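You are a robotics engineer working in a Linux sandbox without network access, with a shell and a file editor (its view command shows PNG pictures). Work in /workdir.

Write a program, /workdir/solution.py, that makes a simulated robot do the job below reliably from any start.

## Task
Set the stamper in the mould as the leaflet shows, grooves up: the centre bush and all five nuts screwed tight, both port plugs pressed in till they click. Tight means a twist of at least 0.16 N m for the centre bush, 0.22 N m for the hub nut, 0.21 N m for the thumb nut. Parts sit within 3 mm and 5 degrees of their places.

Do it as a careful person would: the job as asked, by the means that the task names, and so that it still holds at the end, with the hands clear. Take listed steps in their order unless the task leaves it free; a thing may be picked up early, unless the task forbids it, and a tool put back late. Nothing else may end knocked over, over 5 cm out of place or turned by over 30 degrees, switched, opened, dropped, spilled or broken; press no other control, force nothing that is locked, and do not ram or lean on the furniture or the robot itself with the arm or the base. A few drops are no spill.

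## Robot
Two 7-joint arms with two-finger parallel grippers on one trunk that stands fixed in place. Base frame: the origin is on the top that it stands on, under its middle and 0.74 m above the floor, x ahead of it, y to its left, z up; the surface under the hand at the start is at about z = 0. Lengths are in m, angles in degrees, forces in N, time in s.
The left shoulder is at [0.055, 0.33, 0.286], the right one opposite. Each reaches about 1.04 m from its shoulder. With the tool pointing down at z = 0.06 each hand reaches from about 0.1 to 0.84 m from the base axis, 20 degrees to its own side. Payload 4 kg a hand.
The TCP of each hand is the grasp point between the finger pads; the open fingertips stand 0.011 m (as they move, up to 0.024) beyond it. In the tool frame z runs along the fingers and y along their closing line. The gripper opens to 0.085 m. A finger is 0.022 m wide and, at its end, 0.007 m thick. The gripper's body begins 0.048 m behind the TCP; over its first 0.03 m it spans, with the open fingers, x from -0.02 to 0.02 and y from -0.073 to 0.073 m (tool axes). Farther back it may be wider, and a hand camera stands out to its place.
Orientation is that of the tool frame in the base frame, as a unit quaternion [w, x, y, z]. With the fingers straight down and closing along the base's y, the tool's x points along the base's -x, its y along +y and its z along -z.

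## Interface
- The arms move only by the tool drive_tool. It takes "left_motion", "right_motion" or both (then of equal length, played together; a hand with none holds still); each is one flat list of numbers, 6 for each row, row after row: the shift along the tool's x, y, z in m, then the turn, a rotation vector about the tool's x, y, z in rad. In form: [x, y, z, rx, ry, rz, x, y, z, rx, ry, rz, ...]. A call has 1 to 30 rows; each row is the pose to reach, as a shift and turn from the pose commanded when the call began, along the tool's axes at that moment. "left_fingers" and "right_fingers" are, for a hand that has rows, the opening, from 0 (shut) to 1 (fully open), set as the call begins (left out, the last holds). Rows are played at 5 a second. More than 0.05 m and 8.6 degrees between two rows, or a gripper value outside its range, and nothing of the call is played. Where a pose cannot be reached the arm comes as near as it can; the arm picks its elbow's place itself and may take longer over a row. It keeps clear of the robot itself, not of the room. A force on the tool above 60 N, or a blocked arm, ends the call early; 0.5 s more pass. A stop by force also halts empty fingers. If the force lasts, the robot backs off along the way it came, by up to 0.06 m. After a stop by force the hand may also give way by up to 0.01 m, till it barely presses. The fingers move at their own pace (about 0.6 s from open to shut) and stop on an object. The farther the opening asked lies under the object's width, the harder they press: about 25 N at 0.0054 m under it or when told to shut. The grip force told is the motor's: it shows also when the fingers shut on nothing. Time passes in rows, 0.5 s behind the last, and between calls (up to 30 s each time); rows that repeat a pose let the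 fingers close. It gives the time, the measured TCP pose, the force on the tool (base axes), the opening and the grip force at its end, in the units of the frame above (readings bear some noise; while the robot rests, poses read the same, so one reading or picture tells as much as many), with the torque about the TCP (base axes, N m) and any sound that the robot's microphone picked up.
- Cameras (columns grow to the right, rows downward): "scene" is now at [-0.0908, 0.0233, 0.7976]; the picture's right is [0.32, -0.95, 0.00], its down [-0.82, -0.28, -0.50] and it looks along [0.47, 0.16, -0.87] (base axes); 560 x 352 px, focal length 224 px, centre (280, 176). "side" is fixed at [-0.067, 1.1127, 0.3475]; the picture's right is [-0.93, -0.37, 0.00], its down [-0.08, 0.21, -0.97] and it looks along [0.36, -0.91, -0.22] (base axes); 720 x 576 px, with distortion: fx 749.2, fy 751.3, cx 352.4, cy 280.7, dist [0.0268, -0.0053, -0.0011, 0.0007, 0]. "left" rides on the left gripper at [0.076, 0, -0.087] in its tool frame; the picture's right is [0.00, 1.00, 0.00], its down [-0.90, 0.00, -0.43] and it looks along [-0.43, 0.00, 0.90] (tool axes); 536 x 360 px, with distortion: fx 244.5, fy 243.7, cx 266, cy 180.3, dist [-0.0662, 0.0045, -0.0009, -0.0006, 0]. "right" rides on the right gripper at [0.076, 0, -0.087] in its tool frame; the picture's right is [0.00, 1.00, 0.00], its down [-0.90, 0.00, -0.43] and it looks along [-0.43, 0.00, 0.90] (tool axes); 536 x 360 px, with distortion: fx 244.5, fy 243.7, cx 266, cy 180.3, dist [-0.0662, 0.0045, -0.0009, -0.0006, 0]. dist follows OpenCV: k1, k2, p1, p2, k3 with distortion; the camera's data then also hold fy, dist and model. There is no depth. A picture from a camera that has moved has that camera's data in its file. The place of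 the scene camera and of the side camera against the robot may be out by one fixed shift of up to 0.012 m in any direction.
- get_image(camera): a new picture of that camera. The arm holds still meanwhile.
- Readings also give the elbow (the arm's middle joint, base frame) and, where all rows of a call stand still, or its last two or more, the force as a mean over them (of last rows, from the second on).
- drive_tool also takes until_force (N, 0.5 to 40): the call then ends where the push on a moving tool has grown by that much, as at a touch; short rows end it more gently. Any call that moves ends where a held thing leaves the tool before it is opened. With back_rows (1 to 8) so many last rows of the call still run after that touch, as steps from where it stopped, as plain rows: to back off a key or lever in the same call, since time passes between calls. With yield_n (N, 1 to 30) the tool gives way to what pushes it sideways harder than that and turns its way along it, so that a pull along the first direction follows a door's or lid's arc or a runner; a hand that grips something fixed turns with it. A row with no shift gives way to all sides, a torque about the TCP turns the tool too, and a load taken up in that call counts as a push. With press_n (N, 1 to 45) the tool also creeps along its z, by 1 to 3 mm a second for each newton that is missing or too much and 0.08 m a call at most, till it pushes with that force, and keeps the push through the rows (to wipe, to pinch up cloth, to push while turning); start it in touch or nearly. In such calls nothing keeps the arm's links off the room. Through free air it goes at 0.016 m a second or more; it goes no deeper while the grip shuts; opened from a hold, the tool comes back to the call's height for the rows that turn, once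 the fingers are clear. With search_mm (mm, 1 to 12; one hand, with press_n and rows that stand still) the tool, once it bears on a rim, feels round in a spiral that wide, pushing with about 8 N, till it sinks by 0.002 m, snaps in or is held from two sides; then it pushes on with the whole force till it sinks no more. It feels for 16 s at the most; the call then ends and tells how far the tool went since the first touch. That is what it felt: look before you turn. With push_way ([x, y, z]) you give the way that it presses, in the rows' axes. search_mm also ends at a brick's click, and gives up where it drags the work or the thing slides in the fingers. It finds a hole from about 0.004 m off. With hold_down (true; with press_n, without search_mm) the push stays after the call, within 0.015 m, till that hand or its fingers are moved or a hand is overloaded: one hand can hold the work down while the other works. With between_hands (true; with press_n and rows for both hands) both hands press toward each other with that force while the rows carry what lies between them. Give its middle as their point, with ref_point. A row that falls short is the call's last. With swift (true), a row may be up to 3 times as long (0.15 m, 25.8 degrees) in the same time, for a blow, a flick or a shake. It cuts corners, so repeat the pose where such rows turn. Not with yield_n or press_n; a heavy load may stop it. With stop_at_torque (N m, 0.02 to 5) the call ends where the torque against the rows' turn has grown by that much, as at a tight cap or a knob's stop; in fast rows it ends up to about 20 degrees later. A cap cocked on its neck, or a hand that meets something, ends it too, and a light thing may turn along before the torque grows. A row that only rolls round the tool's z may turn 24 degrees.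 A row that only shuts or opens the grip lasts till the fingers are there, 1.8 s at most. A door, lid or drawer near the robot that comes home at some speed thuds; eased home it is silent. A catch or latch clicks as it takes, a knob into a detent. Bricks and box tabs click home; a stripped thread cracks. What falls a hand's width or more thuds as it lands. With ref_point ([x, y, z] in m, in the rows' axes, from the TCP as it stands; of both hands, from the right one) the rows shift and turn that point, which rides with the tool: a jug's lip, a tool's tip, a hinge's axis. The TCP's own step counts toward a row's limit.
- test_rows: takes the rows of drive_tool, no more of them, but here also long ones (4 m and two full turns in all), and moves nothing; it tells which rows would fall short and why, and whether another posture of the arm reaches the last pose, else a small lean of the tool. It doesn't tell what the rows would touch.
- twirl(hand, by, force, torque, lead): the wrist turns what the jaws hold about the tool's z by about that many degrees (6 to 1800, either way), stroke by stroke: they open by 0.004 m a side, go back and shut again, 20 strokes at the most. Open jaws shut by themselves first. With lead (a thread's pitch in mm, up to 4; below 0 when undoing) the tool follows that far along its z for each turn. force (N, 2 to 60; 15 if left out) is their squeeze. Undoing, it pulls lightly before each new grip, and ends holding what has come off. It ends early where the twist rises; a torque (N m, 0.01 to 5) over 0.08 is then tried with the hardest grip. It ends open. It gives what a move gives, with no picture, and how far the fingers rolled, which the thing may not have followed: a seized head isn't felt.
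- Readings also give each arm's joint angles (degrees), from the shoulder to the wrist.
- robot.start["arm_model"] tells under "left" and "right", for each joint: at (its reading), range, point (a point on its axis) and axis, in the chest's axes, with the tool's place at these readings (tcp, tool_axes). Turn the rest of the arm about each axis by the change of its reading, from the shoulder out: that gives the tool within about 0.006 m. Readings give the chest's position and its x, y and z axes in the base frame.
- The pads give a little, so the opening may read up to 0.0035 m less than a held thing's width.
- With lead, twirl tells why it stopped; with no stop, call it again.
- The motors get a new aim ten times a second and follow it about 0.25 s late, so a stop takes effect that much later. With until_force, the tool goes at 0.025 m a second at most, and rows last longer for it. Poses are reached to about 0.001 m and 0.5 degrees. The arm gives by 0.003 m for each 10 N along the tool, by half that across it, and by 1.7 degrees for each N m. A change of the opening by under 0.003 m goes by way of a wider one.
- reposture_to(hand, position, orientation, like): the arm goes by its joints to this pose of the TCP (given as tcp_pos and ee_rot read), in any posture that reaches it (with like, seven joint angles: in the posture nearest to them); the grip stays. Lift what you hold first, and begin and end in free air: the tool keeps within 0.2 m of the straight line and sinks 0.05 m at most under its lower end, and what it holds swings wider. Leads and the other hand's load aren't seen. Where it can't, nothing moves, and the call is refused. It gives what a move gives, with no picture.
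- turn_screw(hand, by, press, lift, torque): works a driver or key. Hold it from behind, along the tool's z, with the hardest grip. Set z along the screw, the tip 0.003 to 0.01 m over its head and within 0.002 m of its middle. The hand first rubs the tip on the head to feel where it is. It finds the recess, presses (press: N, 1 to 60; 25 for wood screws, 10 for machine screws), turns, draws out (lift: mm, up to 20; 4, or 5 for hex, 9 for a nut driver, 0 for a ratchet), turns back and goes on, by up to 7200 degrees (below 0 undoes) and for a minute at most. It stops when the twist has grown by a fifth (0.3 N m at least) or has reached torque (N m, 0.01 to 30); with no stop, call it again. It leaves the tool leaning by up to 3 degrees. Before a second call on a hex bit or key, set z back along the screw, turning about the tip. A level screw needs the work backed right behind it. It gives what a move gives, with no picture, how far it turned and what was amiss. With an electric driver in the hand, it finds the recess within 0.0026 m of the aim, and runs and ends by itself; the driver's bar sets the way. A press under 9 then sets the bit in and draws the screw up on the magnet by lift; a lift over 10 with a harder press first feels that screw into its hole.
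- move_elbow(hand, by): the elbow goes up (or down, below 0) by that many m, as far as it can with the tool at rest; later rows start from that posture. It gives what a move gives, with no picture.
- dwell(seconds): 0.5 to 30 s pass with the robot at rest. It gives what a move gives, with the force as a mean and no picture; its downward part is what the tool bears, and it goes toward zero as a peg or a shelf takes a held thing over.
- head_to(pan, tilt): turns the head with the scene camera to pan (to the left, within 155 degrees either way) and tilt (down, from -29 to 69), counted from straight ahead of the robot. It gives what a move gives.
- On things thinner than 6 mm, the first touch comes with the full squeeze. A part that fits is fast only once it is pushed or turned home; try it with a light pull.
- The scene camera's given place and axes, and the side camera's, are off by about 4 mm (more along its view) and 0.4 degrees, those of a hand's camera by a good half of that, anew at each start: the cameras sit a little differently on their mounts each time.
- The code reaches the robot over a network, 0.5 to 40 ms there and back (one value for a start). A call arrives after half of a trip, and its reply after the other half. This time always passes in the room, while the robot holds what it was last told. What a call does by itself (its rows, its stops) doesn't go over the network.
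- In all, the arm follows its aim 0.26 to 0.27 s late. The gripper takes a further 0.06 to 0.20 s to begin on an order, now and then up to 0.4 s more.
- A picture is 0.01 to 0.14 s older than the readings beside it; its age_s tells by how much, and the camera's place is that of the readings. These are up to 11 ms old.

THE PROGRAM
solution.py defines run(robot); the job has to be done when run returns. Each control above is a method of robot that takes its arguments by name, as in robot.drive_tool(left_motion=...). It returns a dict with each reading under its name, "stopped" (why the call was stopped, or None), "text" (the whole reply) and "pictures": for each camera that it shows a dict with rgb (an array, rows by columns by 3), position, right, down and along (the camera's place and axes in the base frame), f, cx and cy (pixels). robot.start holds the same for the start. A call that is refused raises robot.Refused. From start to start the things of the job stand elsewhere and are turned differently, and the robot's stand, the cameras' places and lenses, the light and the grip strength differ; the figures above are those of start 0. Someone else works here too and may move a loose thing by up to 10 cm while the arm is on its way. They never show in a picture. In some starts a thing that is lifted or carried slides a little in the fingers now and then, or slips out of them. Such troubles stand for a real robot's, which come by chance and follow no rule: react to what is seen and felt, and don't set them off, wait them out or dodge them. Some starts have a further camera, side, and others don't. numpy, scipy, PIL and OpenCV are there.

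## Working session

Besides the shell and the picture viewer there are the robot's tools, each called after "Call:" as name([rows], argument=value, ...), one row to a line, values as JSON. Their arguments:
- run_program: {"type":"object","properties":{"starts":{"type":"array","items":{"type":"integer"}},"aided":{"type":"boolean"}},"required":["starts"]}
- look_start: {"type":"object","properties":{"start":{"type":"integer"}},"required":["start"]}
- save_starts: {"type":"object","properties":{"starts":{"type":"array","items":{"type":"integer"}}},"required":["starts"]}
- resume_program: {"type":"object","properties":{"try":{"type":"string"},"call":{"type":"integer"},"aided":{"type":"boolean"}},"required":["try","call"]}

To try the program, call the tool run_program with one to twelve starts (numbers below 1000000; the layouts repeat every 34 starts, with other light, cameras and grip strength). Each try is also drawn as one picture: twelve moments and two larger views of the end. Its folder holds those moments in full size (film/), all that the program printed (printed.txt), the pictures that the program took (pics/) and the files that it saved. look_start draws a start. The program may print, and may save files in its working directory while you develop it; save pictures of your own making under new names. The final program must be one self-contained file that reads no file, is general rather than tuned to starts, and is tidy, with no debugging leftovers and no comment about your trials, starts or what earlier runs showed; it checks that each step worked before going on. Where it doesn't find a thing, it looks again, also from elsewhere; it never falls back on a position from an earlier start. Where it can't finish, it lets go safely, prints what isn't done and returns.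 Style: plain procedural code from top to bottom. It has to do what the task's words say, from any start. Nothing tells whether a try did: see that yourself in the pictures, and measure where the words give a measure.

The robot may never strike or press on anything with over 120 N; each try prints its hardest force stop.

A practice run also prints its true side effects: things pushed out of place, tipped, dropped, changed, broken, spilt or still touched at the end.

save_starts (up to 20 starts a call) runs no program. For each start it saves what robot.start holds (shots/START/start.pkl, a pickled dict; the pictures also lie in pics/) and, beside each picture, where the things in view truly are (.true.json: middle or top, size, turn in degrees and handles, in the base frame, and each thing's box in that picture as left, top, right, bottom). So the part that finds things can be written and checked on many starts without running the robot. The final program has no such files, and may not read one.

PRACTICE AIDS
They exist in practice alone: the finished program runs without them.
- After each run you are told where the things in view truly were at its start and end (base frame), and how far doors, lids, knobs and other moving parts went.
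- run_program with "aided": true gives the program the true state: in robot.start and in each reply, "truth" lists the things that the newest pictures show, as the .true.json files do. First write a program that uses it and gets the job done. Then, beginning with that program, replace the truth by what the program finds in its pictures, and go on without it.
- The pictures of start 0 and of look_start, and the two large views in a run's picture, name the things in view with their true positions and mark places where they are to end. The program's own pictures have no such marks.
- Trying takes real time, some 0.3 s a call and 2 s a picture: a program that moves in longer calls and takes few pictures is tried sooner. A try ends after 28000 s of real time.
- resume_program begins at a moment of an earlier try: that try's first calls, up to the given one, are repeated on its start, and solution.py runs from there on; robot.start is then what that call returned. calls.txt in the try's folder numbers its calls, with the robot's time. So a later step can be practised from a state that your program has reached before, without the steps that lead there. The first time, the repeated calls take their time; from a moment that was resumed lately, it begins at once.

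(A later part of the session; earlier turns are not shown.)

```bash
cd /workdir; ls; ls src dev runs | head -80; wc -l src/*.py dev/*.py
```

```text
dev
pics
runs
shots
solution.py
src
start0
dev:
ba0.py
build.sh
cal14.pkl
col0.py
fit0.py
geo.py
h_base.py
leaflet.png
lib0.py
mont.py
off.py
ortho.py
show.sh
sol.py
t1.py
t2.py
x1.py

runs:
003_start1
004_start1
005_start1
005_start19
006_start1
007_start1
008_start1
009_start1
010_start1
011_start1
012_start1
013_start1
014_start0
014_start15
014_start2
014_start20
014_start25
014_start26
014_start3
014_start32
014_start4
014_start6
014_start7
014_start9
015_start1
015_start2
015_start7

src:
1_models.py
2_motion.py
3_vision.py
4_finding.py
5_handling.py
6_job.py
   227 src/1_models.py
   305 src/2_motion.py
   262 src/3_vision.py
    65 src/4_finding.py
    95 src/5_handling.py
    30 src/6_job.py
    22 dev/ba0.py
    26 dev/col0.py
    25 dev/fit0.py
    21 dev/geo.py
    38 dev/h_base.py
   133 dev/lib0.py
     9 dev/mont.py
    26 dev/off.py
    22 dev/ortho.py
   984 dev/sol.py
    13 dev/t1.py
    21 dev/t2.py
    53 dev/x1.py
  2377 total
```

```bash
cd /workdir; cat src/1_models.py src/2_motion.py
```

```text
"""Sets a stamper in its mould, step by step as the leaflet shows.

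Lengths are in m and angles in degrees. A pose is a 4 x 4 matrix in the base frame; a thing's own
frame has its origin in the middle of its foot and z up.
"""
import cv2
import numpy as np
from scipy.spatial.transform import Rotation

MM = 0.001
HANDS = ('left', 'right')
SIDE = {'left': 1, 'right': -1}
OTHER = {'left': 'right', 'right': 'left'}

# The robot
UPPER_ARM, FOREARM, WRIST_TO_TCP = 0.421, 0.314, 0.3095
FULL_GAP, PAD_HALF_WIDTH, PAD_LENGTH = 0.085, 0.011, 0.0375
CAMERA_MOUNT = np.array([[0, -0.90266, -0.43035, 0.0756],
                         [1, 0, 0, 0],
                         [0, -0.43035, 0.90266, -0.0869],
                         [0, 0, 0, 1]])

# The mould and the two trays, in their own frames (mm)
PLATE_TOP, PLATEN_TOP, STUD_TOP, TRAY_TOP = 28, 58, 82, 26
STUDS = [(82, 82), (-82, -82), (82, -82), (-82, 82)]
PILLAR_HOLES = [(85, 135), (85, -135)]
PORTS = {'red': (-45, 135), 'blue': (-45, -135)}
TRAY_SLOTS = {
    'sleeve tray': [('sleeve', x, 25, TRAY_TOP) for x in (-100, -50, 0, 50)]
                   + [('pin', -20, -25, 4), ('pillar', 100, -25, 8), ('pillar', 40, -25, 8)],
    'nut tray': [('thumb nut', x, 25, TRAY_TOP) for x in (100, 50, 0, -50)]}

# The parts (mm). profile: (radius, height) from foot to top; bore: radius of the hole along the
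# axis; width: between the pads; zone: the heights between which the pads may lie.
PLUG = dict(profile=[(4.5, 0), (4.5, 12), (11, 12), (11, 34)], bore=0, width=22, zone=(15, 34))
PARTS = {
    'bush': dict(profile=[(15, 0), (15, 30), (11, 30), (11, 54)], bore=4, width=21.5,
                 zone=(33, 54), colour='brass'),
    'stamper': dict(profile=[(100, 0), (100, 1.5), (18, 1.5), (18, 13)], bore=12, width=36,
                    zone=(4, 13), colour='steel'),
    'hub nut': dict(profile=[(20, 0), (20, 14)], bore=12, width=40, zone=(3, 14), colour='black'),
    'pin': dict(profile=[(3.5, 0), (3.5, 76)], bore=0, width=7, zone=(50, 76), colour='steel'),
    'sleeve': dict(profile=[(9, 0), (9, 31)], bore=5, width=18, zone=(12, 31), colour='black'),
    'ring': dict(profile=[(106, 0), (106, 12)], bore=88, width=18, zone=(3, 12), colour='orange'),
    'thumb nut': dict(profile=[(14, 0), (14, 16)], bore=4.5, width=28, zone=(3, 16), colour='brass'),
    'pillar': dict(profile=[(7, 0), (7, 18), (11, 18), (11, 86), (7.5, 90)], bore=0, width=22,
                   zone=(45, 86), colour='steel'),
    'red plug': dict(PLUG, colour='red'),
    'blue plug': dict(PLUG, colour='blue')}

# What the program knows as it goes: the robot, its last readings, both hands and the things found.
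state = {}


# ---------------------------------------------------------------------------------------------
# Poses and shapes
# ---------------------------------------------------------------------------------------------

def shift(x=0.0, y=0.0, z=0.0):
    """A pure shift; arrays give a stack of poses."""
    x, y, z = np.broadcast_arrays(x, y, z)
    pose = np.tile(np.eye(4), x.shape + (1, 1))
    pose[..., 0, 3], pose[..., 1, 3], pose[..., 2, 3] = x, y, z
    return pose


def turn(axis, angle):
    """A pure turn about 'x', 'y' or 'z'; an array gives a stack of poses."""
    i, j = {'x': (1, 2), 'y': (2, 0), 'z': (0, 1)}[axis]
    pose = np.tile(np.eye(4), np.shape(angle) + (1, 1))
    pose[..., i, i] = pose[..., j, j] = cos(angle)
    pose[..., j, i], pose[..., i, j] = sin(angle), -sin(angle)
    return pose


def sin(angle):
    return np.sin(np.radians(angle))


def cos(angle):
    return np.cos(np.radians(angle))


def angle_of(y, x):
    return np.degrees(np.arctan2(y, x))


def wrap(angle):
    return (angle + 180) % 360 - 180


def length(vectors):
    return np.linalg.norm(vectors, axis=-1)


def unit(vectors):
    return vectors / (length(vectors)[..., None] + 1e-12)


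def dot(a, b):
    return (a * b).sum(-1)


def inverse(pose):
    return np.linalg.inv(pose)


def rotated(pose, vectors):
    return vectors @ np.swapaxes(pose[..., :3, :3], -1, -2)


def placed(pose, points):
    """Points given in a frame (or in each of a stack of frames), in the frame around it."""
    return rotated(pose, np.atleast_2d(points)) + pose[..., None, :3, 3]


def nudge(step):
    """The pose for a shift (m) and a rotation vector (rad), six numbers in all."""
    pose = shift(*step[:3])
    pose[:3, :3] = Rotation.from_rotvec(step[3:]).as_matrix()
    return pose


def tilt_of(pose):
    return np.degrees(np.arccos(np.clip(pose[..., 2, 2], -1, 1)))


def yaw_of(pose):
    return angle_of(pose[..., 1, 0], pose[..., 0, 0])


def angle_between(a, b):
    trace = (a[..., :3, :3] * b[..., :3, :3]).sum((-1, -2))
    return np.degrees(np.arccos(np.clip((trace - 1) / 2, -1, 1)))


def attitude(azimuth, lean=0.0, roll=0.0):
    """A tool that points down, its camera toward azimuth; lean swings the camera upward."""
    return turn('z', azimuth) @ turn('x', roll) @ turn('y', -np.asarray(lean)) @ turn('x', 180)


def grid(*axes):
    return [values.ravel() for values in np.meshgrid(*axes, indexing='ij')]


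def circle(x, y, z, radius, count=16):
    """Points of a level circle given in mm, each with its tangent: count x 6, in m."""
    a = np.arange(count) * 360 / count
    points = np.c_[x + radius * cos(a), y + radius * sin(a), np.full(count, z)] * MM
    return np.c_[points, -sin(a), cos(a), np.zeros(count)]


def line(start, end, count):
    """Points of a straight line given in mm, each with its tangent."""
    start, way = np.array(start, float), np.subtract(end, start)
    points = start + way * (np.arange(count)[:, None] + 0.5) / count
    return np.c_[points * MM, np.tile(unit(way), (count, 1))]


def rectangle(half_x, half_y, z, pitch):
    corners = [(half_x, half_y, z), (-half_x, half_y, z), (-half_x, -half_y, z), (half_x, -half_y, z)]
    return np.vstack([line(corners[i - 1], corners[i], int(2 * (half_x if i % 2 else half_y) / pitch))
                      for i in range(4)])


def drum(x, y, radius, low, high):
    count = 12 if radius < 30 else 32
    return np.vstack([circle(x, y, z, radius, count)[:, :3] for z in (low, high)])


def block(xs, ys, zs):
    return np.column_stack(grid(xs, ys, zs)) * MM


def height_of(kind):
    return PARTS[kind]['profile'][-1][1] * MM


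def radius_of(kind):
    return max(radius for radius, _ in PARTS[kind]['profile']) * MM


def middle_of(thing):
    return placed(thing['pose'], [0, 0, height_of(thing['kind']) / 2])[0]


def pieces(kind):
    """A thing's body as convex pieces, each given by its corner points."""
    if kind == 'mould':
        return ([block((-120, 120), (-160, 160), (0, PLATE_TOP)), drum(0, 0, 86, 0, PLATEN_TOP)]
                + [drum(x, y, 4, 0, STUD_TOP) for x, y in STUDS])
    if kind in TRAY_SLOTS:
        return [block((-130, 130), (-52, 52), (0, TRAY_TOP))]
    if kind == 'stamper stand':
        return [drum(0, 0, 60, 0, 44), drum(0, 0, 10, 0, 54)]
    if kind == 'ring stand':
        return [block((-106, 106), (-75, 75), (0, 25))]
    if kind == 'ring':
        band = np.stack([circle(0, 0, z, r, 32)[:, :3] for r in (88, 106) for z in (0, 12)], 1)
        return ([np.vstack([band[i - 1], band[i]]) for i in range(32)]
                + [drum(x, y, 13.5, 0, 12) for x, y in STUDS])
    profile = PARTS[kind]['profile']
    return [np.vstack([drum(0, 0, r0, z0, z0), drum(0, 0, r1, z1, z1)])
            for (r0, z0), (r1, z1) in zip(profile, profile[1:]) if z1 > z0]


def fingertip(gap):
    """How far the fingertips stand beyond the TCP at this opening."""
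    return np.sqrt(0.0575 ** 2 - (gap / 2 - 0.0057) ** 2) - 0.0331


def hand_pieces(gap):
    """The hand as convex pieces in the tool frame, each given by points over its skin."""
    tip, pad = fingertip(gap) / MM, gap / 2 / MM
    # Each piece runs between two sections (z, half of x, least y, most y) and has that many layers.
    finger = [((tip, 11, pad, pad + 7.5), (tip - 38, 11, pad, pad + 7.5), 6),
              ((tip - 6, 7, pad + 7, pad + 9), (tip - 38, 8, pad + 7, pad + 19), 5),
              ((tip - 37, 14, pad, pad + 20), (tip - 52, 19, pad, pad + 32), 3),
              ((tip - 52, 19, pad, pad + 32), (-85, 20, 8, 70), 4)]
    body = [((-50, 20, 0, 30), (-85, 30, 0, 40), 2),
            ((-85, 42, 0, 42), (-350, 44, 0, 44), 12)]
    result = []
    for first, last, layers in finger + body:
        points = np.vstack([block(np.linspace(-x, x, 4), (y0, y1), z)
                            for z, x, y0, y1 in np.linspace(first, last, layers)])
        result += [points, points * [1, -1, 1]]
    return result + [block((45, 70, 98), (-25, 0, 25), (-78, -100, -125))]


# ---------------------------------------------------------------------------------------------
# What the arms can reach, and what is in their way
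# ---------------------------------------------------------------------------------------------

MAP_CELL, MAP_CORNER, MAP_SHAPE = 0.002, np.array([-0.2, -1.1]), (1100, 600)


def relief(margins, without=None):
    """Height maps of the bench with all things known, one for each margin around them."""
    bodies = [placed(thing['pose'], piece) for thing in state['things']
              if thing is not without and thing['pose'] is not None for piece in pieces(thing['kind'])]
    if state['mould']['pose'] is not None:
        # The leaflet leans back behind the mould; beside the mat stand other benches.
        around = [block((135 + 20 * i, 600), (-300, 300), (0, 30 * i + 30)) for i in range(10)]
        around += [block((-400, 600), (side * 680, side * 1500), (0, 160)) for side in (1, -1)]
        bodies += [placed(state['mould']['pose'], piece) for piece in around]
    heights = np.zeros(MAP_SHAPE, np.float32)
    for body in sorted(bodies, key=lambda points: points[:, 2].max()):
        corners = np.round((body[:, :2] - MAP_CORNER) / MAP_CELL).astype(np.int32)
        cv2.fillConvexPoly(heights, cv2.convexHull(corners), float(body[:, 2].max()))
    sizes = [2 * round(margin / MAP_CELL) + 1 for margin in margins]
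    return [cv2.dilate(heights, cv2.getStructuringElement(cv2.MORPH_ELLIPSE, (n, n))) for n in sizes]


def height_at(heights, points):
    cells = np.round((points[..., :2] - MAP_CORNER) / MAP_CELL).astype(int)
    return heights[cells[..., 1].clip(0, MAP_SHAPE[0] - 1), cells[..., 0].clip(0, MAP_SHAPE[1] - 1)]


def headroom(heights, poses, points):
    """For each pose, how far the lowest of the points that ride with it stays over the relief."""
    points = placed(poses, points)
    return (points[..., 2] - height_at(heights, points)).min(-1)


def to_polar(hand, poses):
    """Poses as the wrist's distance and bearing from the shoulder, height, twist, lean and roll."""
    wrist = poses[..., :3, 3] - WRIST_TO_TCP * poses[..., :3, 2] - state[hand]['shoulder']
    bearing = angle_of(wrist[..., 1], wrist[..., 0])
    azimuth = angle_of(poses[..., 0, 1], -poses[..., 1, 1])
    return np.stack([length(wrist[..., :2]), bearing, poses[..., 2, 3], wrap(azimuth - bearing),
                     angle_of(poses[..., 2, 0], -poses[..., 2, 2]),
                     -np.degrees(np.arcsin(poses[..., 2, 1]))], -1)


def from_polar(hand, polar):
    distance, bearing, z, twist, lean, roll = np.moveaxis(np.asarray(polar, float), -1, 0)
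    poses = attitude(bearing + twist, lean, roll)
    wrist = state[hand]['shoulder'][:2] + np.stack([distance * cos(bearing), distance * sin(bearing)], -1)
    poses[..., :2, 3] = wrist + WRIST_TO_TCP * poses[..., :2, 2]
    poses[..., 2, 3] = z
    return poses


def posture(hand, poses):
    """With the elbow up: how many degrees the joints keep from their ends, and the elbow's place."""
    along, across = poses[:, :3, 2], poses[:, :3, 0]
    wrist = poses[:, :3, 3] - WRIST_TO_TCP * along - state[hand]['shoulder']
    out, up = unit(wrist * [1, 1, 0]), np.array([0, 0, 1.0])
    fold = (length(wrist) ** 2 - UPPER_ARM ** 2 - FOREARM ** 2) / (2 * UPPER_ARM * FOREARM)
    j4 = np.degrees(np.arccos(fold.clip(-1, 1)))
    j2 = (angle_of(length(wrist[:, :2]), wrist[:, 2])
          - angle_of(FOREARM * sin(j4), UPPER_ARM + FOREARM * cos(j4)))
    forearm = sin(j2 + j4)[:, None] * out + cos(j2 + j4)[:, None] * up
    sideways = np.cross(up, out)
    j5 = angle_of(dot(along, sideways), dot(along, np.cross(sideways, forearm)))
    j6 = np.degrees(np.arccos(dot(along, forearm).clip(-1, 1)))
    j7 = angle_of(dot(across, np.cross(along, forearm)), dot(across, forearm))
    twist = to_polar(hand, poses)[:, 3]
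    slack = np.min([143 - j4, j4 - 18, 100 - abs(j5), 113 - j6, j6 - 12, 160 - abs(j7), 170 - abs(twist)], 0)
    return slack, state[hand]['shoulder'] + UPPER_ARM * (sin(j2)[:, None] * out + cos(j2)[:, None] * up)


def distance_to_rod(points, start, end):
    way = np.subtract(end, start)
    share = (dot(points - start, way) / dot(way, way)).clip(0, 1)
    return length(points - start - share[..., None] * way)


def body_clearance(hand, poses, points, elbows):
    """For each pose, how far the points that ride with the tool keep from the robot itself."""
    points = placed(poses, points)
    rods = [(state[h]['shoulder'] * [1, 1, 0], state[h]['shoulder'], 0.05) for h in HANDS]
    rods += [(state[hand]['shoulder'], elbows[:, None], 0.05),
             ((0, 0, 0), (0, 0, 0.05), 0.055), ((0, 0, 0.09), (0.07, 0, 0.09), 0.03),
             ((0, 0, 0.1), (-0.1, 0, 0.8), 0.03)]
    return np.min([distance_to_rod(points, a, b).min(-1) - radius for a, b, radius in rods], 0)


def strain(hand, poses, gaps, maps):
    """How awkward each pose of the tool is: infinite where it cannot or must not be taken."""
    slack, elbows = posture(hand, poses)
    cost = np.where(slack > 0, np.maximum(0, 1 - slack / 15), np.inf) + ((180 - tilt_of(poses)) / 45) ** 4
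    able = np.flatnonzero(slack > 0)
    if len(able):
        points = np.vstack([piece for gap in gaps for piece in hand_pieces(gap)])
        clearance = body_clearance(hand, poses[able], points[::3], elbows[able])
        cost[able] += np.where(clearance > 0.012, 4 * np.maximum(0, 1 - clearance / 0.06), np.inf)
        for heights, price in zip(maps, (np.inf, 3, 1)):
            cost[able] += np.where(headroom(heights, poses[able], points) > 0.0005, 0, price)
    return cost


def effort(hand, poses, start=None):
    """A small cost for the way from the start (or from where the hand is) to each pose."""
    change = abs(to_polar(hand, poses) - to_polar(hand, state[hand]['pose'] if start is None else start))
    return change[..., 1] / 100 + change[..., 3] / 200


def row_marks(path):
    """How many full rows it takes to each pose of a path."""
    rows = np.maximum(length(np.diff(path[:, :3, 3], axis=0)) / 0.044, angle_between(path[:-1], path[1:]) / 8)
    return np.r_[0, np.cumsum(rows + 1e-6)]


def in_rows(path):
    """Rows along a path of poses, easing in and out."""
    marks = row_marks(path)
    shares = np.r_[0.5, np.ones(max(0, int(np.ceil(marks[-1] - 1.15)))), 0.5, 0.15]
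    at = np.interp(np.cumsum(shares) / shares.sum() * marks[-1], marks, np.arange(len(path)))
    before = np.minimum(at.astype(int), len(path) - 2)
    return np.array([between(path[i], path[i + 1], t - i) for i, t in zip(before, at)])


def between(start, end, share):
    spin = Rotation.from_matrix(start[:3, :3].T @ end[:3, :3]).as_rotvec()
    pose = start @ nudge(np.r_[0, 0, 0, share * spin])
    pose[:3, 3] += share * (end[:3, 3] - start[:3, 3])
    return pose


def routes(hand, start, goal, gap, load=None):
    """Rows of the ways from start to goal that swing about the shoulder and pass over everything."""
    points = np.vstack(hand_pieces(gap))[::2]
    if load is not None:
        points = np.vstack([points, placed(load['in hand'], np.vstack(pieces(load['kind'])))])
    heights, = relief([0.014], without=load)
    first, last = to_polar(hand, start), to_polar(hand, goal)
    share = np.linspace(0, 1, 61)[:, None]
    bulge = np.minimum(1, 4 * np.minimum(share, 1 - share))[:, 0]
    for distance in (None, 0.42, 0.55):
        polar = first + (last - first) * share
        if distance:
            polar[:, 3:] = (first + (last - first) * (2 * share - 0.5).clip(0, 1))[:, 3:]
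            polar[:, 0] += bulge * (distance - polar[:, 0])
        path = from_polar(hand, polar)
        needed, marks = path[:, 2, 3] + 0.015 - headroom(heights, path, points), row_marks(path)
        needed = np.where(abs(marks - marks[:, None]) < 0.8, needed, 0).max(1).clip(path[:, 2, 3])
        path[:, 2, 3] = np.minimum(np.maximum.accumulate(needed), np.maximum.accumulate(needed[::-1])[::-1])
        path = np.concatenate([[start], path, [goal]])
        slack, elbows = posture(hand, path)
        clearance = body_clearance(hand, path, points, elbows)
        if slack.min() >= min(-3, slack[0] - 1) and clearance.min() >= min(0.03, *clearance[[0, -1]] - 0.004):
            yield in_rows(path)


# ---------------------------------------------------------------------------------------------
# Moving
# ---------------------------------------------------------------------------------------------

def reading(hand, name):
    return np.array(state['readings'][f'{hand}_{name}'], float)


def position_of(hand):
    return reading(hand, 'tcp_pos') - state[hand]['bias']


def as_rows(hand, poses):
    """The rows that take a hand through the poses, from the pose commanded now."""
    steps = inverse(state[hand]['pose']) @ np.asarray(poses)
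    return np.c_[steps[:, :3, 3], Rotation.from_matrix(steps[:, :3, :3]).as_rotvec()]


def motion(hand, rows):
    return {f'{hand}_motion': rows.round(6).ravel().tolist()}


def camera_pose(picture):
    pose = shift(*picture['position'])
    pose[:3, :3] = np.column_stack([picture['right'], picture['down'], picture['along']])
    return pose


def tool_pose(picture):
    """The tool's pose, from the place of its camera."""
    pose = camera_pose(picture) @ inverse(CAMERA_MOUNT)
    pose[:3, :3] = Rotation.from_matrix(pose[:3, :3]).as_matrix()
    return pose


def take_over_pose(hand, doubt):
    """Takes the measured pose as the commanded one, which it is to within the doubt."""
    state[hand]['pose'] = tool_pose(state['robot'].get_image(camera=hand)['pictures'][hand])
    state[hand]['variance'] = doubt ** 2


def drive(hand, poses, gap=None, **options):
    """Plays the poses as rows. Gives why the call ended early, or None."""
    arm, poses = state[hand], np.asarray(poses)
    if gap is not None:
        arm['gap'] = gap
        options[f'{hand}_fingers'] = float(gap / FULL_GAP)
    for part in np.array_split(poses, -(-len(poses) // 30)):
        track = np.concatenate([[arm['pose']], part])
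        reply = state['readings'] = state['robot'].drive_tool(**motion(hand, as_rows(hand, part)), **options)
        stop = reply['stopped'] or ('out of reach' if 'out of reach' in reply['text'] else None)
        arm['pose'] = part[-1].copy()
        if stop and "row's line" in stop:
            arm['pose'][2, 3] = position_of(hand)[2] - 0.0003 * reading(hand, 'wrist_force')[2]
        elif stop or 'press_n' in options:
            take_over_pose(hand, 0.0003 if stop else 0.002)
        else:
            # The tool rests scattered about the commanded pose, the more so the faster it came.
            steps = length(np.diff(track[:, :3, 3], axis=0))
            arm['variance'] += (0.0015 * steps.sum()) ** 2
            if steps.sum() > 0.003 and length(reading(hand, 'wrist_force')) < 5:
                scatter = 0.0005 if steps[-3:].max() < 0.0035 else 0.0013
                gain = arm['variance'] / (arm['variance'] + scatter ** 2)
                arm['pose'][:3, 3] += gain * (position_of(hand) - arm['pose'][:3, 3])
                arm['variance'] *= 1 - gain
        if stop:
            return stop
    return None


def glide(hand, goal, step=0.02, **options):
    """Goes straight to the goal in even rows."""
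    start = state[hand]['pose']
    count = int(max(length(goal[:3, 3] - start[:3, 3]) / step, angle_between(start, goal) / 6)) + 1
    return drive(hand, [between(start, goal, (i + 1) / count) for i in range(count)], **options)


def rise(hand, by, step=0.012):
    return glide(hand, shift(z=by) @ state[hand]['pose'], step)


def lower(hand, goal, step=0.012, **options):
    """Comes down on the goal from right above it, the last few millimetres slowly."""
    above = max(0, state[hand]['pose'][2, 3] - goal[2, 3])
    heights = np.r_[np.arange(0, min(above, 0.006), min(step, 0.002)), np.arange(0.006, above, step), above]
    return drive(hand, shift(z=heights[::-1]) @ goal, **options)


def set_fingers(hand, gap):
    """Opens or shuts the fingers, and gives the opening that they come to."""
    drive(hand, [state[hand]['pose']], gap)
    return float(reading(hand, 'finger_gap'))


def playable(hand, *legs):
    """Whether the robot says that it can take the hand along these legs from where it is."""
    rows = as_rows(hand, [pose for leg in legs for pose in leg[::-max(3, -(-len(leg) // 12))][::-1]])
    # The test takes turns at face value: they have to run on past half a turn, and end before a full one.
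    for i in range(1, len(rows)):
        onward = rows[i, 3:] - 2 * np.pi * unit(rows[i, 3:])
        if length(onward - rows[i - 1, 3:]) < length(rows[i, 3:] - rows[i - 1, 3:]):
            rows[i, 3:] = onward
    rows = rows[np.maximum.accumulate(length(rows[:, 3:])) < 5.2]
    try:
        reply = state['robot'].test_rows(**motion(hand, rows))
    except state['robot'].Refused:
        return False
    return f'{hand} hand would fall short' not in reply


def keep_elbow_up(hand):
    """Lifts an elbow that has sunk to one side while the hand turned."""
    _, elbows = posture(hand, state[hand]['pose'][None])
    if length(elbows[0] - reading(hand, 'elbow')) > 0.2:
        state['readings'] = state['robot'].move_elbow(hand=hand, by=float(elbows[0, 2] - reading(hand, 'elbow')[2]))


def travel(hand, goal, gap=None, then=()):
    """Takes the hand through the air to the goal, if it can go on from there along the legs in `then`."""
    arm = state[hand]
    for rows in routes(hand, arm['pose'], goal, max(gap or 0, reading(hand, 'finger_gap')), arm['load']):
        if not state[OTHER[hand]]['parked']:
            park(OTHER[hand])
        keep_elbow_up(hand)
        if playable(hand, rows, *then):
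            arm['parked'] = False
            return drive(hand, rows, gap) is None
        if then and playable(hand, rows):
            break
    return False


def park(hand):
    """Swings an arm out to its own side, clear of the bench and of the other arm."""
    arm = state[hand]
    goal = from_polar(hand, [0.42, 100 * SIDE[hand], 0.25, 0, 0, 0])
    for _ in range(3):
        keep_elbow_up(hand)
        for rows in routes(hand, arm['pose'], goal, reading(hand, 'finger_gap'), arm['load']):
            if playable(hand, rows):
                arm['parked'] = drive(hand, rows) is None
                break
        if arm['parked']:
            return
        polar = to_polar(hand, arm['pose'])
        glide(hand, from_polar(hand, polar + [np.clip(0.42 - polar[0], -0.04, 0.04), 0, 0.03, 0, 0, 0]))
    raise RuntimeError(f'the {hand} arm cannot be moved out of the way')
```

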